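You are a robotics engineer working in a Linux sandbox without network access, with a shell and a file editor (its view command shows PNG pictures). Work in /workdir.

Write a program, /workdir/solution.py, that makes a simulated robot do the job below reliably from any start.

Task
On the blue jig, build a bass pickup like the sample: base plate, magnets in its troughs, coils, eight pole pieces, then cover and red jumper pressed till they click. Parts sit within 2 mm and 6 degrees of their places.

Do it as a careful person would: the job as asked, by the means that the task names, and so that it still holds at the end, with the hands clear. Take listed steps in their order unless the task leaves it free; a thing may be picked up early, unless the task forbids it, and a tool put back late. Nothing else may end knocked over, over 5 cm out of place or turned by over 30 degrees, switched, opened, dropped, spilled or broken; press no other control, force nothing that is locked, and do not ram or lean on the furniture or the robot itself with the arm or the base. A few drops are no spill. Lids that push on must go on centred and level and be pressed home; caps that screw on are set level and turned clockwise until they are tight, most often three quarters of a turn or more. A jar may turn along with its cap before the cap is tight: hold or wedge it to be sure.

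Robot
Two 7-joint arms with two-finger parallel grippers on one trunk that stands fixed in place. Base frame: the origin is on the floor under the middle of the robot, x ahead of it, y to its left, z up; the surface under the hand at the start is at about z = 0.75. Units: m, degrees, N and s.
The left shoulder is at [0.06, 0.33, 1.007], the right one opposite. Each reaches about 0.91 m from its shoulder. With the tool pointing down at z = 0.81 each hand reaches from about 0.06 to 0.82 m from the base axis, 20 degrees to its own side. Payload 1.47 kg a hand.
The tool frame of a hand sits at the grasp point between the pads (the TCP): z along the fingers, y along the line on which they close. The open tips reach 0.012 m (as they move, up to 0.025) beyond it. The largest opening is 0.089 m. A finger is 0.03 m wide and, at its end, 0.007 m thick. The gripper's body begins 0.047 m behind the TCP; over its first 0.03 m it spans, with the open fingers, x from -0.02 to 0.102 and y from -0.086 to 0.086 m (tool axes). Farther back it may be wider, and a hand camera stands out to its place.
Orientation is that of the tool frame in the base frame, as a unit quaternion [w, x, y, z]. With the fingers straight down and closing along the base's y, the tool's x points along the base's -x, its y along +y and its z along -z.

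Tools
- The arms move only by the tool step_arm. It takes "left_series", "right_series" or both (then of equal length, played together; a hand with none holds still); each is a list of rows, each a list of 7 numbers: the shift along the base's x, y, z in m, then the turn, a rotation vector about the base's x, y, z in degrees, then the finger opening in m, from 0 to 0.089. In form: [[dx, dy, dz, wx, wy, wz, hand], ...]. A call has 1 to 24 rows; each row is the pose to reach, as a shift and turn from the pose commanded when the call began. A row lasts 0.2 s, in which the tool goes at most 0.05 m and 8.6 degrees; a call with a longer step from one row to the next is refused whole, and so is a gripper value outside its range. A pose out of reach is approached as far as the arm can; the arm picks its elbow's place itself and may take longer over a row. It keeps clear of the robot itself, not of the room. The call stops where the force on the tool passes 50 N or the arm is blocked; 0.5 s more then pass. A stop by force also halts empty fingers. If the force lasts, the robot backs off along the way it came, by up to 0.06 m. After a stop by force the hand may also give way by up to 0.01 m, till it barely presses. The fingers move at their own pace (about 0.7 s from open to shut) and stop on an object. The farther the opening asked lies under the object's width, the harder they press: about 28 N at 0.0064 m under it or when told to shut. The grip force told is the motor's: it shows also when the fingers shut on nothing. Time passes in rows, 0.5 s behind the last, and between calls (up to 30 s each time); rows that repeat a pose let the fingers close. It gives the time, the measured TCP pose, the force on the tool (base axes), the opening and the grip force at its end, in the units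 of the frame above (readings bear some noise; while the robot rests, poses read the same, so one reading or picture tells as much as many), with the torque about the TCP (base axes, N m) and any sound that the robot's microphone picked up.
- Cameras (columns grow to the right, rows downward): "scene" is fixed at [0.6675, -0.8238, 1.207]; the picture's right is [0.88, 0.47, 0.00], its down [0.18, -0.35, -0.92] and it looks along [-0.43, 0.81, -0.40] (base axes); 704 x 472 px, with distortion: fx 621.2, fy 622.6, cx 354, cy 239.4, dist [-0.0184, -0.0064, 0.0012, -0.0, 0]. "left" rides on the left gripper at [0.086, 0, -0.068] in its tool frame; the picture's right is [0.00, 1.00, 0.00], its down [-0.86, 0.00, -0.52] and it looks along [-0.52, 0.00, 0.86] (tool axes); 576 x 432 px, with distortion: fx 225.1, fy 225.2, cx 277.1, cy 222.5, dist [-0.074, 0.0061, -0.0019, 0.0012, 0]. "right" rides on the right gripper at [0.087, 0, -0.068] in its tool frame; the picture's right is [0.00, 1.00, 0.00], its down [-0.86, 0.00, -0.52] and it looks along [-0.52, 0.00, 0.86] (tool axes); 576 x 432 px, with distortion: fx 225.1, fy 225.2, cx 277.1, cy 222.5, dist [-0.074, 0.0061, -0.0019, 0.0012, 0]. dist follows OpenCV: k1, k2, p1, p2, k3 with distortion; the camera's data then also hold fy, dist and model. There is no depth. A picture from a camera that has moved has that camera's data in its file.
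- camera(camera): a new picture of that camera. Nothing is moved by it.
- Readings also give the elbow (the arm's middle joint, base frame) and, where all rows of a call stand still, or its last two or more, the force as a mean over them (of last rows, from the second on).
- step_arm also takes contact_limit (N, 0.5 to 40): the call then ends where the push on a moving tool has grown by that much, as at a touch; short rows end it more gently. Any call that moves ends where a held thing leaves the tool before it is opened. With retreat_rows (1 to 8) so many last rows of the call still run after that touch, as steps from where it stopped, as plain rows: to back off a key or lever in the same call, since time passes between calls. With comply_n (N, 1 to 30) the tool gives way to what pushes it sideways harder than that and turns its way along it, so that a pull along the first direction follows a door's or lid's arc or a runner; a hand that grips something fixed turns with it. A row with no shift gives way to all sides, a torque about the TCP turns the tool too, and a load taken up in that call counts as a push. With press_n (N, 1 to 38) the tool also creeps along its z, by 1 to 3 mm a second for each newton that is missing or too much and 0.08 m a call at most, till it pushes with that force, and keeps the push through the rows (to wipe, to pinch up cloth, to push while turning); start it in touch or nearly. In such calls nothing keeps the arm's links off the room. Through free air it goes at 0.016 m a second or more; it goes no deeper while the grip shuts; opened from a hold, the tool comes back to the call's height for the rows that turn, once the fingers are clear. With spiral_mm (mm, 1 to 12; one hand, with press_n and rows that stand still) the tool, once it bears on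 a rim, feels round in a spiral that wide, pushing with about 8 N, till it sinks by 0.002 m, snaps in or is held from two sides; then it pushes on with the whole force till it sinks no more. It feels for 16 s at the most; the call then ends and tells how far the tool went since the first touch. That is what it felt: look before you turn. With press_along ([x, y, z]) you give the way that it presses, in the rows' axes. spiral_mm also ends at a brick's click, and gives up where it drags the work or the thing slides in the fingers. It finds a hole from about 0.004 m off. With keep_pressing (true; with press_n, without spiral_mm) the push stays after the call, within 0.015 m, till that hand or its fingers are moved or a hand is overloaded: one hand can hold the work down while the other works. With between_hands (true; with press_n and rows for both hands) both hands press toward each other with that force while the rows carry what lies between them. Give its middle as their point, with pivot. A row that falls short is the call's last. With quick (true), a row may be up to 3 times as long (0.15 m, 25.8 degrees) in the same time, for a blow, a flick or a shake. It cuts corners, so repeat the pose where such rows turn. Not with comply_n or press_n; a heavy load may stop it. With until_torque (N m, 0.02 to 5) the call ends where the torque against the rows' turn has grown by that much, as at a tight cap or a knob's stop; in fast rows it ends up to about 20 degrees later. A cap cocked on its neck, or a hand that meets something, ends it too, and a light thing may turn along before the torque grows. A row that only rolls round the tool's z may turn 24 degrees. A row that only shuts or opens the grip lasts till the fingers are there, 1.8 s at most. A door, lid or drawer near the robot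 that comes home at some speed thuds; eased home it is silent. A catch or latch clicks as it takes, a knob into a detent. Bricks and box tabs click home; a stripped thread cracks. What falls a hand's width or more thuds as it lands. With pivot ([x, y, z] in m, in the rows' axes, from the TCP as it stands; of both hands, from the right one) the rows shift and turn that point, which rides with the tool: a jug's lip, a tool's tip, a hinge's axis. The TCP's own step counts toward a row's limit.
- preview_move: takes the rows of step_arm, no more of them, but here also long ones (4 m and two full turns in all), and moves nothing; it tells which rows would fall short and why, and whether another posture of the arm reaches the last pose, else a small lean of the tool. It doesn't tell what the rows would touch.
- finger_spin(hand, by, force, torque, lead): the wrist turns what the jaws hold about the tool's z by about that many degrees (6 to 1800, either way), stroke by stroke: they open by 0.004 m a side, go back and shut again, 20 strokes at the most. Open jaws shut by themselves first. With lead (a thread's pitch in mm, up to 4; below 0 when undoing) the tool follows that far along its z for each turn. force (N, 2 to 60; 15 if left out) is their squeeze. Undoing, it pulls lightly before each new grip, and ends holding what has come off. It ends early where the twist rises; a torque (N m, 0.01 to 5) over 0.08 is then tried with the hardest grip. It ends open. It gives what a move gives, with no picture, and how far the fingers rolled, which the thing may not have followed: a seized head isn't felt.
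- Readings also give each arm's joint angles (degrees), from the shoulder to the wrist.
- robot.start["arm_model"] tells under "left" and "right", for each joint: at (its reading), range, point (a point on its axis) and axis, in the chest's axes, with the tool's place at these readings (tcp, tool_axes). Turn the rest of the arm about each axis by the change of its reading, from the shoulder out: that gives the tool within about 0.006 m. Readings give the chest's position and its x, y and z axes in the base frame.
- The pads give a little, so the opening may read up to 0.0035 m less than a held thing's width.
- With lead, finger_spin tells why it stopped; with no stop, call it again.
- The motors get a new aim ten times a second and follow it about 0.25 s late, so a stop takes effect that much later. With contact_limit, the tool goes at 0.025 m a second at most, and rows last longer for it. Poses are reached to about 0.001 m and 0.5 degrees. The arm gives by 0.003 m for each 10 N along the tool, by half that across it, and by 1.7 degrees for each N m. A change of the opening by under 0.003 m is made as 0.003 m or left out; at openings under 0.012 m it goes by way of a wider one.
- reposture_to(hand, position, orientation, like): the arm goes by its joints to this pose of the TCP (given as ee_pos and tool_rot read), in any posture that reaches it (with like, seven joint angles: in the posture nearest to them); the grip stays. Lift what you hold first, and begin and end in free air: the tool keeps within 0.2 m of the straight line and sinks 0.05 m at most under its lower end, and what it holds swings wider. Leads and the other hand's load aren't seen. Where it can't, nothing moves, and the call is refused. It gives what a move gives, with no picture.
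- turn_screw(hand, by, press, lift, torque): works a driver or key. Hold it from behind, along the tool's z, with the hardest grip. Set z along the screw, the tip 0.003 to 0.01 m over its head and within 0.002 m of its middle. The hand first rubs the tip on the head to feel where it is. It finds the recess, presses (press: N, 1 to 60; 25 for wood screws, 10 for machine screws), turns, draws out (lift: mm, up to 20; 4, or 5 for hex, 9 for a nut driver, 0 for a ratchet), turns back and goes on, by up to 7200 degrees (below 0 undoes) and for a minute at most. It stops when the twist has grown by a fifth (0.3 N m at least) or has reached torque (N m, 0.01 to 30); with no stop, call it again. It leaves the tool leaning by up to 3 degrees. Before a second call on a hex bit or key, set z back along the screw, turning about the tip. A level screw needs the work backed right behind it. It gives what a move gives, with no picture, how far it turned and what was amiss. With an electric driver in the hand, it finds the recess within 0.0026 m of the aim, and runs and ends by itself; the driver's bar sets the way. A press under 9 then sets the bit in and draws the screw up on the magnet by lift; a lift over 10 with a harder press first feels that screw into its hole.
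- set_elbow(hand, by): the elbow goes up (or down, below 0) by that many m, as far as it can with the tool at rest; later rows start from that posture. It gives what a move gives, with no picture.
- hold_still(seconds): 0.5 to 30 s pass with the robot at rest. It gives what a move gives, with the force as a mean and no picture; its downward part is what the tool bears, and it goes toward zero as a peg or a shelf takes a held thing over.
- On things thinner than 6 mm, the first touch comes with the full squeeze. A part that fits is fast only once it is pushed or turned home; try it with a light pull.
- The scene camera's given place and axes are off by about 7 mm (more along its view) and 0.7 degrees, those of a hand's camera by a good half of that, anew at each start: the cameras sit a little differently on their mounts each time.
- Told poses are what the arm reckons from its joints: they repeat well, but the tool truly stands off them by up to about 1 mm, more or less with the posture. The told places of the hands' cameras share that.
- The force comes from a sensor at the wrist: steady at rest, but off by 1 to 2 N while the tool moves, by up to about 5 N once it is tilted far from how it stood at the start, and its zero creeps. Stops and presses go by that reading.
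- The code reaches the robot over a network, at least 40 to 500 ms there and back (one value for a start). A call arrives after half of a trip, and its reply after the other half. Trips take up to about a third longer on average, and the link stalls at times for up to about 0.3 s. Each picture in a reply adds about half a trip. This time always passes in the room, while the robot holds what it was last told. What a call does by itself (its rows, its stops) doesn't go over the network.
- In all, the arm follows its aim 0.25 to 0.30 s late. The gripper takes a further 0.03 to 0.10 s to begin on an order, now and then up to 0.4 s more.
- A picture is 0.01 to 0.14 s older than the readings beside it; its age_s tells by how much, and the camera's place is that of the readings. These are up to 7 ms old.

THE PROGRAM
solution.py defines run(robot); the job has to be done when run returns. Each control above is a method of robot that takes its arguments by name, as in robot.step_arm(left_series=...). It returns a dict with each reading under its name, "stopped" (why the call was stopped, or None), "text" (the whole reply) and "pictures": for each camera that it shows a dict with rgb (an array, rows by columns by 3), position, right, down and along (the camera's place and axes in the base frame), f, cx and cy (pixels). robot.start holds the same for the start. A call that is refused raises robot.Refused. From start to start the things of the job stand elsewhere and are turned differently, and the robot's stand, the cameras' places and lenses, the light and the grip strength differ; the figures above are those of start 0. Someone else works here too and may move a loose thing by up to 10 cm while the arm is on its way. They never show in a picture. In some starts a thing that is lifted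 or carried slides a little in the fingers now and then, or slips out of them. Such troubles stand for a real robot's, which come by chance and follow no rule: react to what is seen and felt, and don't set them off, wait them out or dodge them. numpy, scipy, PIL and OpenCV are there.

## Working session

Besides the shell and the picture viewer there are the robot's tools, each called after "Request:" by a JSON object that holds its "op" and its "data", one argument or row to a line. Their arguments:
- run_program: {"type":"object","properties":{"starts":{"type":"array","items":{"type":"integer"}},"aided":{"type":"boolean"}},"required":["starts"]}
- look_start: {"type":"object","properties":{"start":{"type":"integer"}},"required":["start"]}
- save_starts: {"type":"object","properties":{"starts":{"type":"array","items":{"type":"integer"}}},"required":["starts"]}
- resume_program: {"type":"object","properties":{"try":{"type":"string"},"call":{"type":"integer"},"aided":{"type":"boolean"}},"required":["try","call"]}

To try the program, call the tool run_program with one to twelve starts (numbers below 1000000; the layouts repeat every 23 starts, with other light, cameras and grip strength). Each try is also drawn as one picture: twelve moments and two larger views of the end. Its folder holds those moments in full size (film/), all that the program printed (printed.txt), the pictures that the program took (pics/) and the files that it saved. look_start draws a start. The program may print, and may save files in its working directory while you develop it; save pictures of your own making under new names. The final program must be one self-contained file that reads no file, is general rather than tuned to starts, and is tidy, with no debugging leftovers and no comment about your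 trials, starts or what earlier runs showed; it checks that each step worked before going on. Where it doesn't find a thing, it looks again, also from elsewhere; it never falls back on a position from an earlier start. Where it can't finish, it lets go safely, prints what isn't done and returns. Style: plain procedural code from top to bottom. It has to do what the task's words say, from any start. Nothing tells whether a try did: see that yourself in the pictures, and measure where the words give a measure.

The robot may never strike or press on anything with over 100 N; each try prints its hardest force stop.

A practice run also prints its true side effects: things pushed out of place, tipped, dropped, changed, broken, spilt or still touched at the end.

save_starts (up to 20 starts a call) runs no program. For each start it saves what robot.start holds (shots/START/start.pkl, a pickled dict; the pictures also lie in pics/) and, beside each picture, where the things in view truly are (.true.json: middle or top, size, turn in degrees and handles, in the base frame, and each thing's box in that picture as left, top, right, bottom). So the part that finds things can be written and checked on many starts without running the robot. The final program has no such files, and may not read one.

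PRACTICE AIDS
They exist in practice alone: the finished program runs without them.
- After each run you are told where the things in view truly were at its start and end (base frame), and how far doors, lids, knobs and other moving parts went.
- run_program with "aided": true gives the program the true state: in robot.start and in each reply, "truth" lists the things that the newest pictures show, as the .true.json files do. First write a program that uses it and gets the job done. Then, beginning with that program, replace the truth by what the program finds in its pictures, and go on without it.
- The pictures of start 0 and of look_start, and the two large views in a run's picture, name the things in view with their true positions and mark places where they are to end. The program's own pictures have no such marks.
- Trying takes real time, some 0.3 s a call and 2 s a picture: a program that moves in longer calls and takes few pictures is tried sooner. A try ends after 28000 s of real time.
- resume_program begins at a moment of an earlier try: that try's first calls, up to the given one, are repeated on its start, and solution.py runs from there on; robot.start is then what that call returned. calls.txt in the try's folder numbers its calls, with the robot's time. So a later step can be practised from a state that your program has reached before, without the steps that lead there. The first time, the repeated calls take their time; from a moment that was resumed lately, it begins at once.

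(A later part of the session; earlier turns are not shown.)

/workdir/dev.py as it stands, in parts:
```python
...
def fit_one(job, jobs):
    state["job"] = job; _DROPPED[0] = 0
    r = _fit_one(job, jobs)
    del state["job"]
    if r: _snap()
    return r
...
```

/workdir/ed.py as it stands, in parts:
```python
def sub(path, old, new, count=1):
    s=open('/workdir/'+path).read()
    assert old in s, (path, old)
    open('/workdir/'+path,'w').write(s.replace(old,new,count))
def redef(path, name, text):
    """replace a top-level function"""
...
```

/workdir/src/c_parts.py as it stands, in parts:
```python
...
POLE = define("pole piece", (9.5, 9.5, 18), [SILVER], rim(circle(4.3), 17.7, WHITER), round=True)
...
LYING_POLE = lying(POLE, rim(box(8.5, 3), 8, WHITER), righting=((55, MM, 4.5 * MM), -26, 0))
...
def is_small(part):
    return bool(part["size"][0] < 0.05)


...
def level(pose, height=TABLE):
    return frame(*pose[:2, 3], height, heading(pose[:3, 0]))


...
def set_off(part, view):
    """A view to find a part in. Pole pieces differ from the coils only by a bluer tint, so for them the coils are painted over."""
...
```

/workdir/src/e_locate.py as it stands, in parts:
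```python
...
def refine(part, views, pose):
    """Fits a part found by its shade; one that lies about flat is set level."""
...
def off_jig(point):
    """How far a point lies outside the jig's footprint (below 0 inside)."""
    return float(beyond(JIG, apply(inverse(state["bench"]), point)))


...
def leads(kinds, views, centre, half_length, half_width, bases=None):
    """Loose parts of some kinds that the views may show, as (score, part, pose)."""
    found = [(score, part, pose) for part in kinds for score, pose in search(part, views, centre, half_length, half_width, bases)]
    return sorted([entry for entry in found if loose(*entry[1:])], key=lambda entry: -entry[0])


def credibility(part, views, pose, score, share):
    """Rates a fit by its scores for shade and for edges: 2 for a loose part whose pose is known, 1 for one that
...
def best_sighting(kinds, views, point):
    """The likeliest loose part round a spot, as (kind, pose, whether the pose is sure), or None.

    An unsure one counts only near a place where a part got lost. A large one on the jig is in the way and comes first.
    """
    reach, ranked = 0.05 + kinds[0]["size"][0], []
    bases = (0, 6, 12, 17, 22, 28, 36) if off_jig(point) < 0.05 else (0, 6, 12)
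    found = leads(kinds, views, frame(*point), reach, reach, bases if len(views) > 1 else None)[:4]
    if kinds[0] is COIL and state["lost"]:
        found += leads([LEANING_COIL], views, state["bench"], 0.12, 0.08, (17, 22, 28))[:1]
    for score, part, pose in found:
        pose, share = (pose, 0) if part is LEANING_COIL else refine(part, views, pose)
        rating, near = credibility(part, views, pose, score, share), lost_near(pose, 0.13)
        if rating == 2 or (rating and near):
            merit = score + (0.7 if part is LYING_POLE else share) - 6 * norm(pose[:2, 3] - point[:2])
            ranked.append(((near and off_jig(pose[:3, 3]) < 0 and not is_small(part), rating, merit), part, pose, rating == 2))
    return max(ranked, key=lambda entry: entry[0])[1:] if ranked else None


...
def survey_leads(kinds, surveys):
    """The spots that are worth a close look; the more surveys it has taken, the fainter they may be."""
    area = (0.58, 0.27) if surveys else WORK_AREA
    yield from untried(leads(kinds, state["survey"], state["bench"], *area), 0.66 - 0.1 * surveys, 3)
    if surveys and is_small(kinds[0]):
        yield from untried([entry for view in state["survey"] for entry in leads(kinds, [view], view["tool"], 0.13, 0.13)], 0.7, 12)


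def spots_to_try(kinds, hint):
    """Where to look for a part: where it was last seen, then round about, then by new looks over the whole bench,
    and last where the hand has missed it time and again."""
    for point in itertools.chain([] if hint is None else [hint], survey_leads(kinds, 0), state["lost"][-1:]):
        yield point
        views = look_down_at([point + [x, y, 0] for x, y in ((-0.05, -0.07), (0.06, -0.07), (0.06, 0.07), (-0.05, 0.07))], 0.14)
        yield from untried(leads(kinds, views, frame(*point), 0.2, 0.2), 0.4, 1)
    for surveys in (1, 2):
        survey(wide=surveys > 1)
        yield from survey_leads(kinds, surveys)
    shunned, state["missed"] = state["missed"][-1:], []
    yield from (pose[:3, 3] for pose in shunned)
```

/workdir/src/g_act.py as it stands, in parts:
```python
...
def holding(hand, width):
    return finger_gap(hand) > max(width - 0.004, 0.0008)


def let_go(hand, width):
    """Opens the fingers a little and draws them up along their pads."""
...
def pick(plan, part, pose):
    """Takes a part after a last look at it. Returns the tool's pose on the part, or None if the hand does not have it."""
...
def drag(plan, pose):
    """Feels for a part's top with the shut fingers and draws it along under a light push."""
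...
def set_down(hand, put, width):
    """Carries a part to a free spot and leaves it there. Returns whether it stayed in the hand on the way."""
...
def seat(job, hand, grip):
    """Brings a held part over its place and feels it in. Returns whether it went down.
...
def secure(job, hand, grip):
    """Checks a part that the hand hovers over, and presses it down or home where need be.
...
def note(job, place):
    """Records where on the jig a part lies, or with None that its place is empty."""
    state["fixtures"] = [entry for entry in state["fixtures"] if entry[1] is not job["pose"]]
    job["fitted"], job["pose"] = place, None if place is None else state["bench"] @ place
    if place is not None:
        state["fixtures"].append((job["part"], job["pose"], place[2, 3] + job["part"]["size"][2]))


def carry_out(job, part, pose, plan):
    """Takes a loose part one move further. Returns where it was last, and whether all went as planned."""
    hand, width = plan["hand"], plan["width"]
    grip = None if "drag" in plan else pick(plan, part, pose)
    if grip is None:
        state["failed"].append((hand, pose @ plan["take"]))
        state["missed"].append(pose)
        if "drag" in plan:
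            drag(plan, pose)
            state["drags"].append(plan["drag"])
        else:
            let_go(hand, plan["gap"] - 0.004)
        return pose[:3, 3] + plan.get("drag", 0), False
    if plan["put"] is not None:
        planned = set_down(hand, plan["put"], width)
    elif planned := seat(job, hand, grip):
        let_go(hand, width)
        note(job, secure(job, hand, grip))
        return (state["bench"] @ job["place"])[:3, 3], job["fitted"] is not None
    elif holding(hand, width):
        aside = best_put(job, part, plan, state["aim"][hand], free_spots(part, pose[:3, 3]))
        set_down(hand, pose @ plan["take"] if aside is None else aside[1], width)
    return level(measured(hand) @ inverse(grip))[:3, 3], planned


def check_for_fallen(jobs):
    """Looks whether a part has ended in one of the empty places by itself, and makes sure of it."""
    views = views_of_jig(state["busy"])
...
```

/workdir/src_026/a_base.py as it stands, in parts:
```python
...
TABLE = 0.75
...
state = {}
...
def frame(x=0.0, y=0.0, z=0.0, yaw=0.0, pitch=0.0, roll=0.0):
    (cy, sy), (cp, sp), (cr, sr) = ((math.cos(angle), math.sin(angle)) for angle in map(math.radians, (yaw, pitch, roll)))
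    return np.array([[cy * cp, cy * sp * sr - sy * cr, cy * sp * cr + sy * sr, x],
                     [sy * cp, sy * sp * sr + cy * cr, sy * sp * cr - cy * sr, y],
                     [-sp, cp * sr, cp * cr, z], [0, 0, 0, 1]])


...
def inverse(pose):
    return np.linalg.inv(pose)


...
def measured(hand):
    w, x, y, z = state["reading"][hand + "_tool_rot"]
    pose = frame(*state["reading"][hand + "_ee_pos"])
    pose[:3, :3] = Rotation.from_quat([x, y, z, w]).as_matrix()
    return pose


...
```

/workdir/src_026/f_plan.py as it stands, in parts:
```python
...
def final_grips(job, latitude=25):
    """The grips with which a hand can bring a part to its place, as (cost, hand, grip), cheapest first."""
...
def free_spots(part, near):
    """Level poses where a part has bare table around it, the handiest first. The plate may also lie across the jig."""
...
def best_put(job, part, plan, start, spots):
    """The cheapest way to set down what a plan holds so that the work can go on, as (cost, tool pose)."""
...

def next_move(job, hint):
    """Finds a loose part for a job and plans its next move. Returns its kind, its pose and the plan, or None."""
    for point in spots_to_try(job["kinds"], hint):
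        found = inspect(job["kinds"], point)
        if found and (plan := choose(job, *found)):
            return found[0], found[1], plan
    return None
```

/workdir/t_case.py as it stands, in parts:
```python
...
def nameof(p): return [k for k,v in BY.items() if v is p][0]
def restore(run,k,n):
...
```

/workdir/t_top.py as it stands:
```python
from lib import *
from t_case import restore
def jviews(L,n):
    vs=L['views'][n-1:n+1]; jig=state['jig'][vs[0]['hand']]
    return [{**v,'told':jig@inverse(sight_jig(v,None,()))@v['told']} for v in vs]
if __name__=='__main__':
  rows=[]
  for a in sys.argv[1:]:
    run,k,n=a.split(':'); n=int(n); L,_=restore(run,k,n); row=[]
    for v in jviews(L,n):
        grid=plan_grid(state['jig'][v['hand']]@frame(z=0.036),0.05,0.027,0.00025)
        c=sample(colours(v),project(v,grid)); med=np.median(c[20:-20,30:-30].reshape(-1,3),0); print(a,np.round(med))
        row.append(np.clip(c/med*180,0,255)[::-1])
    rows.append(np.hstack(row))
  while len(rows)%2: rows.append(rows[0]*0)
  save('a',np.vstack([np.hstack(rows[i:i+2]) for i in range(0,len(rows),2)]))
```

```bash
cd /workdir && cat dev.py && cat t_pole3.py && cat t_case.py && cat lib.py && cat tr.sh build.sh
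```

```text
import pickle, time, traceback, sys, os
RESUME = None
LOG = {"views": [], "truth": [], "fits": [], "snaps": []}
TRACE = []; CALLS = [0]; SEEN = set()
_run = run
class _Counting:
    def __init__(self, robot): self._robot = robot; self.start = robot.start; self.Refused = robot.Refused
    def __getattr__(self, name):
        inner = getattr(self._robot, name)
        def call(*a, **k):
            CALLS[0] += 1
            return inner(*a, **k)
        return call
def _p(pose, ref=None):
    if pose is None: return "None"
    if ref is not None: pose = inverse(ref) @ pose
    return "[%.1f %.1f %.1f|%.1f %.1f %.1f]" % (*(pose[:3, 3] * 1000), *turn_between(np.eye(4), pose))
def _say(*a): TRACE.append(" ".join(map(str, ("%4.0f v%d" % (state["reading"]["time"], len(LOG["views"]) - 1), *a))))
def take_view(hand):
    reply = state["robot"].camera(camera=hand)
    view = make_view(hand, reply["pictures"][hand], measured(hand), finger_gap(hand))
    view["n"] = len(LOG["views"]); view["time"] = state["reading"]["time"]; view["tag"] = traceback.extract_stack()[-2].name
    LOG["views"].append(view); LOG["truth"].append(reply.get("truth"))
    return view
def _wrap(name, after):
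    inner = globals()[name]
    def outer(*a, **k):
        r = inner(*a, **k)
        after(r, *a, **k)
        return r
    globals()[name] = outer
def _fit(r, outline, views, pose, *a, **k):
    who = traceback.extract_stack()[-3].name
    LOG["fits"].append((who, [v.get("n") for v in views], outline.astype(np.float32), pose, r[0], r[1]))
    if who not in ("refine", "find_jig", "<genexpr>"): _say("  fit", who, len(outline), _p(r[0], pose), "%.2f" % r[1])
def _play(r, hand, poses, **k):
    R = state["reading"]; J = R[hand + "_joint angles"]
    extra = [l for l in R["text"].splitlines() if any(w in l.lower() for w in ("heard", "spiral", "felt", "short", "press")) and not l.startswith("stopped")]
    why = str(r)
    if "as much as was asked" in why: why = "touch"
    if (r and why != "touch") or extra or k.get("press_n", 0) > 24: _say("  PLAY", hand, k or "", why[:90], "at", np.round(measured(hand)[:3, 3] * 1000, 1), "F", np.round(R[hand + "_force"], 1), " / ".join(extra)[:260])
    key = (str(r)[-30:], tuple(k), bool(extra))
    if key not in SEEN: SEEN.add(key); LOG.setdefault("texts", []).append((list(R), R["text"]))
    LOG.setdefault("joints", []).append((R["time"], hand, J, R[hand + "_ee_pos"]))
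def _choose(r, job, part, pose, sure):
    if r is None: return _say("PLAN none")
    if "drag" in r: return _say("PLAN", r["hand"], "drag", "tilt %.0f" % np.degrees(np.arcsin((pose @ r["take"])[2, 0])), np.round(r["drag"] * 1000), "clash", clash(pose @ r["take"], 0, 0, pose[2, 3]))
    _say("PLAN", r["hand"], "direct" if r["put"] is None else "tip" if r.get("tips") else "fetch", "tilt %.0f" % np.degrees(np.arcsin(r["grip"][2, 0])),
         "skew %.0f" % (wrap(2 * (heading(r["take"][:3, 1]) - heading(r["grip"][:3, 1]))) / 2), "pin" * bool(r["width"] < 0.005), "clash", clash(pose @ r["take"], r["width"], r["gap"], pose[2, 3]),
         "" if r["put"] is None else np.round(apply(inverse(state["bench"]), r["put"][:3, 3]) * 1000))
def _name(part): return [k for k, v in PARTS_BY_NAME.items() if v is part][0]
def _plain(): return {k: v for k, v in state.items() if k not in ("robot", "reading", "heard", "survey", "job")}
PARTS_BY_NAME = {k: v for k, v in globals().items() if isinstance(v, dict) and "shades" in v}
def _snap():
    s = _plain(); s["fixtures"] = [([k for k, v in PARTS_BY_NAME.items() if v is p][0], a, b) for p, a, b in s["fixtures"]]
    LOG["snaps"].append({"call": CALLS[0], "state": pickle.dumps(s), "survey": [v["n"] for v in state["survey"]], "done": [[job["fitted"] for job in jobs] for jobs in STAGES], "reading": {k: v for k, v in state["reading"].items() if k != "pictures"}})
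    _say("SNAP", len(LOG["snaps"]) - 1, "call", CALLS[0])
_wrap("fit", _fit); _wrap("play", _play); _wrap("choose", _choose)
_wrap("refine", lambda r, part, views, pose: _say("  refine", part["name"], _p(r[0]), "%.2f" % r[1]))
_wrap("inspect", lambda r, kinds, point, *a: _say("inspect", kinds[0]["name"], np.round(point * 1000), "None" if r is None else _name(r[0]) + " " + _p(r[1]) + " vague" * (not r[2])))
_wrap("survey", lambda r, **k: _say("SURVEY", k))
_wrap("pick", lambda r, plan, part, pose: _say("pick", r is not None, _p(r, plan["grip"]), "gap %.1f" % (finger_gap(plan["hand"]) * 1000), "F", np.round(state["reading"][plan["hand"] + "_force"], 1)))
_wrap("lower", lambda r, hand, height, **k: _say("  lower left %.2f" % (r * 1000), "touch" if state["reading"]["stopped"] else "", "z %.2f" % (measured(hand)[2, 3] * 1000), "F", np.round(state["reading"][hand + "_force"], 1)))
_wrap("settle", lambda r, hand, goal: _say("  settle", _p(measured(hand), goal)) if norm(measured(hand)[:2, 3] - goal[:2, 3]) > 0.0003 else None)
_wrap("wiggle", lambda r, hand, goal, reach: _say("  wiggle", reach, "z %.2f" % (measured(hand)[2, 3] * 1000), _p(measured(hand), goal)))
_wrap("line_up", lambda r, job, hand, grip: _say("  goal z %.2f" % (r[2, 3] * 1000), _p(r, state["jig"][hand] @ job["place"] @ grip)))
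_wrap("untwist", lambda r, hand: _say("UNTWIST", hand, [int(j) for j in [q for q in LOG["joints"] if q[1] == hand][-1][2]], [int(j) for j in state["reading"][hand + "_joint angles"]]))
_wrap("seat", lambda r, *a: _say("seat", r))
_wrap("feel_top", lambda r, hand, part, *a: _say("  FEEL", part["name"], traceback.extract_stack()[-3].name, "%.2f" % (r * 1000)))
_wrap("secure", lambda r, job, hand, grip: _say("PLACED", job["part"]["name"], _p(r, job["place"])))
_wrap("sighted", lambda r, job, views: _say("  sighted", job["part"]["name"], traceback.extract_stack()[-3].name, np.round(job["place"][:2, 3] * 1000), r is not None))
_wrap("drag", lambda r, plan, pose: _say("DRAGGED to", np.round(measured(plan["hand"])[:3, 3] * 1000)))
DROPS = 0.0; RAIN = 0.3
_carry, _true_play = carry, play
_RNG = [None]; _DROPPED = [0]
def carry(hand, end, below):
    if _RNG[0] is None: _RNG[0] = np.random.default_rng(int(abs(state["bench"][0, 3]) * 1e6) + int(DROPS * 1000))
    name = state["job"]["part"]["name"]
    rain = RAIN and name == "pole piece" and off_jig(end[:3, 3]) < 0
    if _DROPPED[0] or _RNG[0].random() >= (RAIN if rain else DROPS * (0.35 if name == "pole piece" else 1)): return _carry(hand, end, below)
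    if rain: end = shifted(end, np.append(_RNG[0].normal(0, 0.005, 2), 0))
    _DROPPED[0] += 1
    def dropping(hand, poses, **k):
        globals()["play"] = _true_play
        n = int(_RNG[0].integers(2, len(poses) if _RNG[0].random() < 0.3 else max(3, min(15, len(poses) - 4))))
        if rain: n = len(poses) - int(_RNG[0].integers(0, 4))
        if _true_play(hand, poses[:max(n - 3, 1)]): return "stopped"
        start, rest = state["aim"][hand], poses[max(n - 3, 1):n + 2]
        rows = [[*(p[:3, 3] - start[:3, 3]).tolist(), *turn_between(start, p).tolist(), 0.0 if i < 2 else min(max(finger_gap(hand) + 0.006, 0.013), OPEN)] for i, p in enumerate(rest + rest[-1:] * 3)]
        state["reading"] = state["robot"].step_arm(**{hand + "_series": rows}); state["aim"][hand] = measured(hand)
        _say("  OWN DROP row", n, "of", len(poses), "at", np.round(measured(hand)[:3, 3] * 1000, 1))
        set_fingers(hand, 0.0)
        return "dropped"
    globals()["play"] = dropping
    return _carry(hand, end, below)
_fit_one, _fit_all, _prepare = fit_one, fit_all, prepare
SKIP = []; STAGES = []
def fit_one(job, jobs):
    state["job"] = job; _DROPPED[0] = 0
    r = _fit_one(job, jobs)
    del state["job"]
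    if r: _snap()
    return r
def fit_all(name, jobs):
    STAGES.append(jobs)
    if SKIP:
        for job, place in zip(jobs, SKIP.pop(0)): note(job, place)
        if SKIP: state["left"].remove(name); return True
    return _fit_all(name, jobs)
def prepare():
    if RESUME is None:
        r = _prepare()
        if r: _snap()
        return r
    return True
def _resume(robot):
    old = pickle.load(open("/workdir/runs/%s/log.pkl" % RESUME[0], "rb")); snap = old["snaps"][RESUME[1]]
    state.update(pickle.loads(snap["state"])); state.update(robot=robot, reading=snap["reading"], heard="", left=["base plate", "magnets", "coils", "pole pieces", "cover", "red jumper"])
    state["fixtures"] = [(PARTS_BY_NAME[p], a, b) for p, a, b in state["fixtures"]][:4]
    state["survey"] = []
    for n in snap["survey"]:
        v = old["views"][n]; v["rgb"] = cv2.imdecode(v["rgb"], 1); v["n"] = len(LOG["views"])
        LOG["views"].append(v); LOG["truth"].append(old["truth"][n]); state["survey"].append(v)
    SKIP.extend(snap["done"]); CALLS[0] = snap["call"]
def run(robot):
    t0 = time.time(); c0 = time.process_time()
    if RESUME: globals()["begin"] = _resume
    try:
        _run(_Counting(robot))
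    except Exception:
        print(traceback.format_exc())
    try:
        LOG["end"] = robot.camera(camera="scene").get("truth")
    except Exception: pass
    LOG["state"] = _plain()
    for v in LOG["views"]: v["rgb"] = cv2.imencode(".png", v["rgb"])[1]
    pickle.dump(LOG, open("log.pkl", "wb"))
    with open("trace.txt", "w") as f: f.write("\n".join(TRACE) + "\n")
    print("real", round(time.time() - t0), "cpu", round(time.process_time() - c0), "views", len(LOG["views"]))
from t_pole import *
from t_case import nameof
ims=[]
for a in sys.argv[1:]:
    run,k,n=a.split(':'); n=int(n)
    L,_=restore(run,k,n); vs=[set_off(POLE,v) for v in L['views'][n-1:n+1]]; point=state['bench'][:3,3]; state['lost']=[point]
    print(a,{tuple(np.round(np.array(t['centre'])*1000).astype(int).tolist())+(t['tilt'],t['yaw']) for m in (n-1,n) for t in L['truth'][m] if t['name']=='pole piece' and t['centre'][2]>0.785})
    for s,p,pose in leads([POLE,LYING_POLE],vs,frame(*point),0.06,0.06,(0,6,12,17,22,28,36))[:3]:
        q,sh=refine(p,vs,pose); print('    ',nameof(p)[0],'%.2f'%s,np.round(pose[:3,3]*1000),'%.0f'%heading(pose[:3,0]),np.round(q[:3,3]*1000),'%.0f %.2f'%(heading(q[:3,0]),sh))
    for v,w in zip(vs,L['views'][n-1:n+1]): ims+= [crop(x,point+[0,0,0.04],70,2) for x in (w,v)]
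cv2.imwrite('v/a.png',np.vstack([np.hstack(ims[i:i+4]) for i in range(0,len(ims),4)]))
"""t_case.py RUN start:view:kind ... : leads and fits of one inspect"""
from lib import *
import lib, re
KINDS={'base':[PLATE],'magnet':[MAGNET,SIDE_MAGNET,SHADED_MAGNET],'coil':[COIL,SIDE_COIL],'pole':[POLE,LYING_POLE],'cover':[COVER,EMPTY_COVER],'red':[JUMPER,LYING_JUMPER]}
BY={k:v for k,v in vars(lib).items() if isinstance(v,dict) and 'shades' in v}
def nameof(p): return [k for k,v in BY.items() if v is p][0]
def restore(run,k,n):
    d='runs/%s_start%s'%(run,k); L=load(d); snap=0; point=None
    for l in open(d+'/trace.txt'):
        w=l.split()
        if int(w[1][1:])>n: break
        if w[2]=='SNAP' and int(w[1][1:])<n: snap=int(w[3])
        if w[2]=='inspect': point=np.array(re.search(r'\[(.*?)\]',l).group(1).split(),float)/1000
    S=pickle.loads(L['snaps'][snap]['state']); state.update(S); state['fixtures']=[(BY[p],a,b) for p,a,b in S['fixtures']]; state['missed']=[]; state['failed']=[]; state['tried']=[]; state['lost']=[]; state['drags']=[]
    return L,point
if __name__=='__main__':
  for a in sys.argv[2:]:
    k,n,name=a.split(':'); n=int(n); L,point=restore(sys.argv[1],k,n); views=L['views'][n-1:n+1]; kinds=KINDS[name]
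    reach=0.05+kinds[0]['size'][0]
    bases=(0,6,12,17,22,28,36) if beyond(JIG,apply(inverse(state['bench']),point))<0.05 else (0,6,12)
    print(a,np.round(point*1000))
    for score,part,pose in leads(kinds,views,frame(*point),reach,reach,bases)[:3]:
        p,sh=refine(part,views,pose)
        print('   %.2f'%score,nameof(part),np.round(pose[:3,3]*1000),'->',np.round(p[:3,3]*1000),'yaw %.0f slant %.0f share %.2f'%(heading(p[:3,0]),slant(p),sh),credibility(part,views,p,score,sh))
"""dev helpers: exec the src parts into this module's globals"""
import glob, pickle, json, os, sys, time
PARTS = sorted(glob.glob('/workdir/src/*.py'))
for _p in PARTS:
    exec(compile(open(_p).read(), _p, 'exec'), globals())
from mont import mont
def survey_dir(k):
    for r in ('009','010','011'):
        d=f'/workdir/runs/{r}_start{k}'
        if os.path.exists(d+'/log.pkl'): return d
def load(d):
    if isinstance(d,int): d=survey_dir(d)
    L=pickle.load(open(d+'/log.pkl','rb'))
    for v in L['views']:
        if v['rgb'].ndim<3: v['rgb']=cv2.imdecode(v['rgb'],1)
    state.clear(); state.update(L['state'])
    return L
def truths(L, last=True):
    """merge: list of dicts"""
    out=[]
    for T in (L['truth'][::-1] if last else L['truth']):
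        for t in T or []:
            pass
    return out
def save(name,img):
    cv2.imwrite('/workdir/v/'+name+'.png', np.clip(img,0,255).astype(np.uint8)[...,::-1] if img.ndim==3 else np.clip(img,0,255).astype(np.uint8))
def all_truth(L):
    """things over all pictures of a log, latest position wins for unique names"""
    out=[]
    for T in L['truth']:
        for t in T or []:
            same=[o for o in out if o['name']==t['name'] and np.linalg.norm(np.subtract(o['centre'],t['centre']))<0.004]
            if not same: out.append(t)
    return out
def jig_grid(jig, a0,a1,b0,b1,cell,z):
    a,b=np.meshgrid(np.arange(a0,a1,cell),np.arange(b1,b0,-cell))
    return apply(jig,np.stack([a,b,np.full_like(a,z)],-1))
def mosaic(views, grid):
    best=np.full(grid.shape[:2],1e9); img=np.zeros(grid.shape,np.float32)
    for v in views:
        im,seen=from_above(v,grid)
        eye=camera_pose(v)[:3,3]
        d=norm(grid-eye); cost=d*d/(eye[2]-grid[...,2])
        ok=seen&(cost<best)
        img[ok]=im[ok]; best[ok]=cost[ok]
    return img,best
def crop(v, point, half=24, scale=4, draw=None):
    px=project(v,np.array([point]))[0]
    M=np.array([[scale,0,scale*(half-px[0])],[0,scale,scale*(half-px[1])]],float)
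    im=cv2.warpAffine(np.clip(colours(v),0,255).astype(np.uint8)[...,::-1],M,(2*half*scale,2*half*scale),flags=cv2.INTER_CUBIC)
    for pts,col in draw or []:
        for q in pts:
            q=M@np.r_[q,1]; cv2.circle(im,(int(round(q[0])),int(round(q[1]))),1,col,-1)
    return im
def near_views(views,point,n):
    p=np.array([point]); c=[(norm(camera_pose(v)[:3,3]-p[0]),i) for i,v in enumerate(views) if visible(v,p)[0]]
    return [views[i] for d,i in sorted(c)[:n]]
def draw_fit(v, outline, pose, im, M, col):
    P=carried(pose,outline); eye=camera_pose(v)[:3,3]
    one,other=(np.sum(P[:,k:k+3]*(eye-P[:,:3]),-1)>0 for k in (9,12))
    keep=(one!=other)&visible(v,P[:,:3])
    for q in project(v,P[keep,:3]):
        q=M@np.r_[q,1]; cv2.circle(im,(int(round(q[0]*8)),int(round(q[1]*8))),7,col,-1,cv2.LINE_AA,3)
def shot(L, n, scale=1.0, centre=(277,222), size=(576,432), fits=True):
    v=L['views'][n]
    if len(centre)==3: centre=project(v,np.array([centre]))[0]
    M=np.array([[scale,0,size[0]/2-scale*centre[0]],[0,scale,size[1]/2-scale*centre[1]]],float)
    im=cv2.warpAffine(v['rgb'][...,::-1].copy(),M,size,flags=cv2.INTER_CUBIC)
    if fits:
        for k,(who,ns,outline,p0,p1,sh) in enumerate([f for f in L.get('fits',[]) if n in f[1] and f[0]!='<genexpr>']):
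            draw_fit(v,outline,p1,im,M,[(0,255,0),(255,0,255),(0,255,255)][k%3])
    cv2.putText(im,'%d %s'%(n,v.get('tag','')),(4,14),0,0.5,(255,255,255),1)
    return im
#!/bin/sh
# tr.sh RUN [from to] : the main lines of a trace
awk -v a="${2:-0}" -v b="${3:-99999}" '$1>=a && $1<=b' /workdir/runs/$1/trace.txt | grep -E "${4:-PLAN|PLAY|PLACED|seat|pick |SURVEY|inspect|posture}" | grep -v "fit pick" | cut -c1-${5:-150}
#!/bin/sh
# build.sh [dev [RUN SNAP]]
cd /workdir; cat src/*.py > solution.py; [ "$1" = dev ] && cat dev.py >> solution.py
if [ -n "$2" ]; then sed -i "s/^RESUME = None/RESUME = ('$2', $3)/" solution.py; grep "SNAP $3 " runs/$2/trace.txt; fi
python3 -m py_compile solution.py
```

```bash
cd /workdir && python3 t_pole3.py 029:125:125 029:125:122 2>&1 | tail -20; ./tr.sh 029_start125 0 99999 "INSPECT|FEEL|seat|carry_out" 150 | sed -n '60,110p'
```

```text
029:125:125 {(632, -42, 790, 82, -51.0)}
     P 0.83 [668. -95. 756.] 0 [666. -98. 750.] -0 0.75
     L 0.79 [628. -43. 786.] 45 [628. -44. 786.] 44 0.73
     P 0.76 [626. -46. 778.] 0 [626. -46. 777.] -0 0.44
029:125:122 {(631, -42, 790, 73, -56.0)}
     P 0.81 [667. -98. 750.] 0 [667. -99. 750.] -0 0.97
     L 0.81 [631. -42. 786.] 60 [631. -44. 786.] 55 0.82
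     P 0.79 [634. -40. 778.] 0 [635. -40. 778.] 0 0.56
```

```bash
cd /workdir && cat t_pole2.py && ./tr.sh 029_start125 0 99999 "inspect|FEEL pole|seat|DROP|PLACED" 110 | sed -n '18,50p'
```

```text
from t_pole import *
from t_case import nameof
for run in sys.argv[1:]:
    for k,n in cases(run):
        L,_=restore(run,k,n); vs=[set_off(POLE,v) for v in L['views'][n-1:n+1]]; point=state['bench'][:3,3]; state['lost']=[point]
        if vs[0]['tag']!='look_at' or vs[1]['tag']!='look_at': continue
        T={tuple(np.round(np.array(t['centre'])*1000).astype(int).tolist())+(t['tilt'],) for m in (n-1,n) for t in L['truth'][m] if t['name']=='pole piece' and t['centre'][2]>0.785}
        out=[]
        for g in (vs,vs[:1],vs[1:]):
            f=best_sighting([POLE,LYING_POLE],g,point)
            out.append('-' if f is None or off_jig(f[1][:3,3])>0 else nameof(f[0])[0]+str(np.round(f[1][:3,3]*1000).astype(int))+' %.0f'%heading(f[1][:3,0]))
        if T or set(out)!={'-'}: print(run,k,n,T or '',out)
 642 v89 PLACED coil [-1.5 0.7 0.0|0.0 0.0 -0.2]
 708 v105 inspect coil [732. 292. 750.] COIL [732.9 291.2 750.5|0.0 0.0 120.6]
 748 v107 seat True
 764 v109 PLACED coil [-0.2 1.2 0.0|0.0 0.0 -0.0]
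 782 v113 inspect pole piece [494. -40. 750.] POLE [494.4 -40.9 750.2|-0.0 -0.0 0.0]
 827 v116 seat True
 830 v117 PLACED pole piece [-0.0 0.0 0.0|0.0 0.0 0.0]
 844 v119 inspect pole piece [548.  40. 750.] POLE [581.0 26.7 750.1|0.0 -0.0 0.0]
 861 v120   OWN DROP row 21 of 23 at [633.  -50.6 828.1]
 863 v120 seat False
 875 v123 PLACED pole piece [0.0 0.0 0.0|0.0 0.0 0.0]
 880 v123   FEEL pole piece check_for_fallen 5.11
 893 v125 inspect pole piece [633. -51. 750.] POLE [665.8 -98.7 750.1|-0.0 0.0 0.0]
 948 v129 seat False
 977 v132 PLACED pole piece [0.0 0.0 0.0|0.0 0.0 0.0]
 981 v132   FEEL pole piece check_for_fallen 3.91
 995 v134 inspect pole piece [671. -99. 750.] POLE [671.1 -99.0 750.2|-0.0 -0.0 0.0]
1052 v139 seat False
1080 v142 PLACED pole piece [0.0 0.0 0.0|0.0 0.0 0.0]
1085 v142   FEEL pole piece check_for_fallen 3.91
1099 v144 inspect pole piece [672. -99. 750.] POLE [671.3 -99.6 750.1|-0.0 0.0 0.0]
1154 v148 seat False
1181 v151 PLACED pole piece [0.0 0.0 0.0|0.0 0.0 0.0]
1186 v151   FEEL pole piece check_for_fallen 6.31
1199 v153 inspect pole piece [672. -99. 750.] POLE [671.7 -99.4 750.2|-0.0 -0.0 0.0]
1254 v157 seat False
1282 v160 PLACED pole piece [0.0 0.0 0.0|0.0 0.0 0.0]
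1288 v160   FEEL pole piece check_for_fallen 3.71
1301 v162 inspect pole piece [671. -99. 750.] POLE [671.0 -98.5 750.2|-0.0 -0.0 0.0]
1356 v166 seat False
1384 v169 PLACED pole piece [0.0 0.0 0.0|0.0 0.0 0.0]
1389 v169   FEEL pole piece check_for_fallen 5.71
1402 v171 inspect pole piece [672. -99. 750.] POLE [671.8 -98.0 750.1|-0.0 -0.0 0.0]
```

```bash
cd /workdir && cat > /tmp/x.py <<'E'
from t_pole import *
from t_case import nameof
L,point=restore('029','125',125); vs=[set_off(POLE,v) for v in L['views'][124:126]]; state['lost']=[point]
print(point, [ (p['name'],np.round(a[:3,3]*1000)) for p,a,b in state['fixtures'] if p is POLE])
for s,p,pose in leads([POLE,LYING_POLE],vs,frame(*point),0.06,0.06,(0,6,12,17,22,28,36))[:5]:
    q,sh=refine(p,vs,pose); print('    ',nameof(p)[0],'%.2f'%s,np.round(pose[:3,3]*1000),np.round(q[:3,3]*1000),'%.2f'%sh, credibility(p,vs,q,s,sh))
f=best_sighting([POLE,LYING_POLE],vs,point); print(nameof(f[0]),f[1][:3,3])
E
PYTHONPATH=. python3 /tmp/x.py; ./tr.sh 029_start125 863 950 "." 130 | head -50
```

```text
 863 v120 seat False
 870 v122   fit sight_jig 504 [-0.3 0.2 0.0|0.0 -0.0 -0.0] 0.97
 870 v122   fit sight_jig 504 [-0.2 -0.5 0.3|0.0 0.0 -0.0] 1.00
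 870 v122   sighted pole piece check_for_fallen [-10.  13.] True
 875 v123   sighted pole piece secure [-10.  13.] True
 875 v123 PLACED pole piece [0.0 0.0 0.0|0.0 0.0 0.0]
 880 v123   lower left 9.11 touch z 822.00 F [0.  0.2 0.8]
 880 v123   FEEL pole piece check_for_fallen 5.11
 880 v123   sighted pole piece check_for_fallen [ 9. 13.] False
 880 v123   sighted pole piece check_for_fallen [28. 13.] False
 880 v123   sighted pole piece check_for_fallen [-28. -11.] False
 880 v123   sighted pole piece check_for_fallen [ -9. -11.] False
 880 v123   sighted pole piece check_for_fallen [ 10. -11.] False
 880 v123   sighted pole piece check_for_fallen [ 29. -11.] False
 893 v125   refine pole piece [665.8 -98.7 750.1|-0.0 0.0 0.0] 0.88
 893 v125   refine pole piece [628.3 -44.0 785.7|0.0 0.0 43.7] 0.73
 893 v125   refine pole piece [626.2 -46.4 777.5|-0.0 -0.0 -0.0] 0.44
 893 v125   refine pole piece [633.4 -39.8 777.4|0.0 0.0 -0.0] 0.38
 893 v125 inspect pole piece [633. -51. 750.] POLE [665.8 -98.7 750.1|-0.0 0.0 0.0]
 893 v125 PLAN right direct tilt 0 skew -90  clash 0.0 
 904 v126   lower left 0.38  z 783.90 F [-0.2  0.   0.6]
 906 v126 pick True [0.2 0.0 -0.4|0.0 -0.2 -0.0] gap 9.2 F [0.2 0.  0.3]
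 912 v127   fit line_up 16 [0.8 -0.1 0.0|0.0 0.0 0.0] 0.40
 912 v127   fit line_up 16 [0.4 0.0 0.1|-0.0 0.0 0.0] 0.33
 912 v127   fit sight_jig 504 [0.7 0.3 -0.3|0.0 0.0 0.1] 1.00
 912 v127   fit sight_jig 158 [0.4 -0.8 0.0|0.0 0.0 0.1] 0.85
 912 v127   goal z 807.49 [-1.0 -0.5 0.3|0.0 -0.0 -0.1]
 916 v127   settle [1.0 0.6 -5.0|-0.5 1.0 0.1]
 917 v127   lower left 17.09 touch z 827.50 F [-0.1  0.2  0.4]
 923 v127   wiggle 0.0016 z 826.60 [0.2 0.3 1.4|0.1 -0.1 0.1]
 924 v128   fit line_up 16 [4.5 -0.1 0.2|0.0 0.0 0.0] 0.75
 924 v128   fit line_up 16 [-0.0 0.0 -0.0|-0.0 -0.0 -0.0] 0.00
 924 v128   fit sight_jig 504 [0.5 0.4 -0.3|0.0 -0.0 0.1] 1.00
 924 v128   fit sight_jig 158 [-0.6 -0.8 0.0|0.0 -0.0 0.2] 0.87
 924 v128   goal z 807.45 [0.2 -0.4 0.3|0.0 -0.0 -0.3]
 928 v128   settle [0.6 0.2 -3.1|-0.5 0.7 0.3]
 929 v128   lower left 16.19 touch z 826.60 F [-0.1 -0.3  2.9]
 935 v128   wiggle 0.0024 z 826.40 [-1.2 -0.9 -0.4|-0.0 -0.5 -0.0]
 936 v129   fit line_up 16 [5.0 -0.0 0.2|0.0 0.0 0.0] 0.67
 936 v129   fit line_up 16 [-0.0 0.0 -0.0|-0.0 -0.0 -0.0] 0.00
 936 v129   fit sight_jig 504 [0.6 0.4 0.1|-0.0 0.0 0.0] 1.00
 936 v129   fit sight_jig 158 [-0.7 -0.8 0.0|0.0 -0.0 0.2] 0.88
 936 v129   goal z 807.82 [0.1 -0.4 -0.1|0.0 -0.0 -0.2]
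 940 v129   settle [0.5 0.5 -2.8|0.1 0.6 -0.3]
 942 v129   lower left 16.19 touch z 826.60 F [-0.2 -0.1  2.5]
 947 v129   wiggle 0.0034 z 826.30 [-0.2 -0.5 -0.2|0.3 -0.1 0.1]
 948 v129 seat FalseTraceback (most recent call last):
  File "/tmp/x.py", line 1, in <module>
    from t_pole import *
  File "/workdir/t_pole.py", line 1, in <module>
    from t_top import *
  File "/workdir/t_top.py", line 1, in <module>
    from lib import *
  File "/workdir/lib.py", line 5, in <module>
    exec(compile(open(_p).read(), _p, 'exec'), globals())
    ~~~~^^^^^^^^^^^^^^^^^^^^^^^^^^^^^^^^^^^^^^^^^^^^^^^^^
  File "/workdir/src/a_base.py", line 5, in <module>
    import cv2
ModuleNotFoundError: No module named 'cv2'
```

```bash
cd /workdir && PYTHONPATH=.:$PYTHONPATH python3 /tmp/x.py
```

```text
[ 0.633 -0.051  0.75 ] [('pole piece', array([644., -31., 773.]))]
     P 0.99 [666. -98. 750.] [666. -99. 750.] 0.84 2
     L 0.79 [628. -43. 786.] [628. -44. 786.] 0.73 2
     P 0.75 [627. -46. 778.] [626. -46. 778.] 0.44 2
     P 0.75 [634. -39. 778.] [633. -40. 777.] 0.38 0
     L 0.59 [ 664. -100.  756.] [664. -99. 755.] 0.23 0
POLE [ 0.66581786 -0.09867745  0.75013744]
```

```bash
cd /workdir && cp -r src src_029 && cat ed.py && python3 - <<'E'
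from ed import *
sub('e_locate','''    An unsure one counts only near a place where a part got lost. A large one on the jig is in the way and comes first.
''','''    An unsure one counts only near a place where a part got lost. One that is in the way on the jig comes first.
''')
sub('e_locate','''            ranked.append(((near and off_jig(pose[:3, 3]) < 0 and not is_small(part), rating, merit), part, pose, rating == 2))
''','''            in_the_way = near and off_jig(pose[:3, 3]) < 0 and (not is_small(part) or pose[2, 3] > TABLE + 0.03)
            ranked.append(((in_the_way, rating, merit), part, pose, rating == 2))
''')
sub('e_locate','''def spots_to_try(kinds, hint):
    """Where to look for a part: where it was last seen, then round about, then by new looks over the whole bench,
    and last where the hand has missed it time and again."""
    for point in itertools.chain([] if hint is None else [hint], survey_leads(kinds, 0), state["lost"][-1:]):
''','''def spots_to_try(kinds, hints):
    """Where to look for a part: at the hints, then round about, then by new looks over the whole bench,
    and last where the hand has missed it time and again."""
    yield from hints[:-1]
    for point in itertools.chain(hints[-1:], survey_leads(kinds, 0), state["lost"][-1:]):
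''')
sub('f_plan','def next_move(job, hint):','def next_move(job, hints):')
sub('f_plan','spots_to_try(job["kinds"], hint)','spots_to_try(job["kinds"], hints)')
redef('g_act','carry_out','''def carry_out(job, part, pose, plan):
    """Takes a loose part one move further. Returns where to look next, and whether all went as planned.

    The last of these spots is where the part was last; a place that would not take it may have another lying over it.
    """
    hand, width, place, blocked = plan["hand"], plan["width"], (state["bench"] @ job["place"])[:3, 3], []
    grip = None if "drag" in plan else pick(plan, part, pose)
    if grip is None:
        state["failed"].append((hand, pose @ plan["take"]))
        state["missed"].append(pose)
        if "drag" in plan:
            drag(plan, pose)
            state["drags"].append(plan["drag"])
        else:
            let_go(hand, plan["gap"] - 0.004)
        return [pose[:3, 3] + plan.get("drag", 0)], False
    if plan["put"] is not None:
        planned = set_down(hand, plan["put"], width)
    elif planned := seat(job, hand, grip):
        let_go(hand, width)
        note(job, secure(job, hand, grip))
        return [place], job["fitted"] is not None
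    elif holding(hand, width):
        aside, blocked = best_put(job, part, plan, state["aim"][hand], free_spots(part, pose[:3, 3])), [place]
        set_down(hand, pose @ plan["take"] if aside is None else aside[1], width)
    return blocked + [level(measured(hand) @ inverse(grip))[:3, 3]], planned
''')
redef('g_act','fit_one','''def fit_one(job, jobs):
    """Finds a part, moves it until a hand can take it well, and puts it in its place. Returns whether that worked."""
    state.update(heard="", failed=[], missed=[], drags=[])
    hints = []
    for _ in range(14):
        found = final_grips(job) and next_move(job, hints)
        if not found:
            break
        hints, planned = carry_out(job, *found)
        if not planned:
            state["lost"] += hints
            if off_jig(hints[0]) < 0.08:
                check_for_fallen(jobs)
        if job["fitted"] is not None:
            return True
    return False
''')
E
PYTHONPATH=.:$PYTHONPATH python3 /tmp/x.py; time python3 t_pole2.py 025 | tail -20
```

```text
def sub(path, old, new, count=1):
    s=open('/workdir/'+path).read()
    assert old in s, (path, old)
    open('/workdir/'+path,'w').write(s.replace(old,new,count))
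def redef(path, name, text):
    """replace a top-level function"""
    import re
    s=open('/workdir/'+path).read()
    m=re.search(r'^def %s\(.*?(?=^\S|\Z)'%name, s, re.S|re.M) 
    m=re.search(r'^def %s\(.*?\n(?=\n\n|\Z)'%name, s, re.S|re.M)
    assert m, name
    open('/workdir/'+path,'w').write(s[:m.start()]+text.strip('\n')+'\n'+s[m.end():] if text.strip() else s[:m.start()]+s[m.end()+2:])
[ 0.633 -0.051  0.75 ] [('pole piece', array([644., -31., 773.]))]
     P 0.99 [666. -98. 750.] [666. -99. 750.] 0.84 2
     L 0.79 [628. -43. 786.] [628. -44. 786.] 0.73 2
     P 0.75 [627. -46. 778.] [626. -46. 778.] 0.44 2
     P 0.75 [634. -39. 778.] [633. -40. 777.] 0.38 0
     L 0.59 [ 664. -100.  756.] [664. -99. 755.] 0.23 0
POLE [ 0.66581786 -0.09867745  0.75013744]
025 66 119 {(656, -135, 791, 33)} ['P[ 658 -138  780] 0', '-', '-']Traceback (most recent call last):
  File "<stdin>", line 2, in <module>
  File "/workdir/ed.py", line 2, in sub
    s=open('/workdir/'+path).read()
      ~~~~^^^^^^^^^^^^^^^^^^
FileNotFoundError: [Errno 2] No such file or directory: '/workdir/e_locate'

real	0m26.028s
user	0m23.816s
sys	0m1.076s
```

```bash
cd /workdir && sed -i "s#'/workdir/'+path#('/workdir/src/'+path+'.py' if '.' not in path else '/workdir/'+path)#g" ed.py && python3 - <<'E'
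from ed import *
sub('e_locate','''    An unsure one counts only near a place where a part got lost. A large one on the jig is in the way and comes first.
''','''    An unsure one counts only near a place where a part got lost. One that is in the way on the jig comes first.
''')
sub('e_locate','''            ranked.append(((near and off_jig(pose[:3, 3]) < 0 and not is_small(part), rating, merit), part, pose, rating == 2))
''','''            in_the_way = near and off_jig(pose[:3, 3]) < 0 and (not is_small(part) or pose[2, 3] > TABLE + 0.03)
            ranked.append(((in_the_way, rating, merit), part, pose, rating == 2))
''')
sub('e_locate','''def spots_to_try(kinds, hint):
    """Where to look for a part: where it was last seen, then round about, then by new looks over the whole bench,
    and last where the hand has missed it time and again."""
    for point in itertools.chain([] if hint is None else [hint], survey_leads(kinds, 0), state["lost"][-1:]):
''','''def spots_to_try(kinds, hints):
    """Where to look for a part: at the hints, then round about, then by new looks over the whole bench,
    and last where the hand has missed it time and again."""
    yield from hints[:-1]
    for point in itertools.chain(hints[-1:], survey_leads(kinds, 0), state["lost"][-1:]):
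''')
sub('f_plan','def next_move(job, hint):','def next_move(job, hints):')
sub('f_plan','spots_to_try(job["kinds"], hint)','spots_to_try(job["kinds"], hints)')
redef('g_act','carry_out','''def carry_out(job, part, pose, plan):
    """Takes a loose part one move further. Returns where to look next, and whether all went as planned.

    The last of these spots is where the part was last; a place that would not take it may have another lying over it.
    """
    hand, width, place, blocked = plan["hand"], plan["width"], (state["bench"] @ job["place"])[:3, 3], []
    grip = None if "drag" in plan else pick(plan, part, pose)
    if grip is None:
        state["failed"].append((hand, pose @ plan["take"]))
        state["missed"].append(pose)
        if "drag" in plan:
            drag(plan, pose)
            state["drags"].append(plan["drag"])
        else:
            let_go(hand, plan["gap"] - 0.004)
        return [pose[:3, 3] + plan.get("drag", 0)], False
    if plan["put"] is not None:
        planned = set_down(hand, plan["put"], width)
    elif planned := seat(job, hand, grip):
        let_go(hand, width)
        note(job, secure(job, hand, grip))
        return [place], job["fitted"] is not None
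    elif holding(hand, width):
        aside, blocked = best_put(job, part, plan, state["aim"][hand], free_spots(part, pose[:3, 3])), [place]
        set_down(hand, pose @ plan["take"] if aside is None else aside[1], width)
    return blocked + [level(measured(hand) @ inverse(grip))[:3, 3]], planned
''')
redef('g_act','fit_one','''def fit_one(job, jobs):
    """Finds a part, moves it until a hand can take it well, and puts it in its place. Returns whether that worked."""
    state.update(heard="", failed=[], missed=[], drags=[])
    hints = []
    for _ in range(14):
        found = final_grips(job) and next_move(job, hints)
        if not found:
            break
        hints, planned = carry_out(job, *found)
        if not planned:
            state["lost"] += hints
            if off_jig(hints[0]) < 0.08:
                check_for_fallen(jobs)
        if job["fitted"] is not None:
            return True
    return False
''')
E
diff -r src src_029 | grep -c '^[<>]'; PYTHONPATH=.:$PYTHONPATH python3 /tmp/x.py | tail -1; sed -i 's/^DROPS = 0.0; RAIN = 0.3/DROPS = 0.0; RAIN = 0.0/' dev.py; ./build.sh dev
```

```text
41
LYING_POLE [ 0.62824391 -0.04406052  0.78560928]
```

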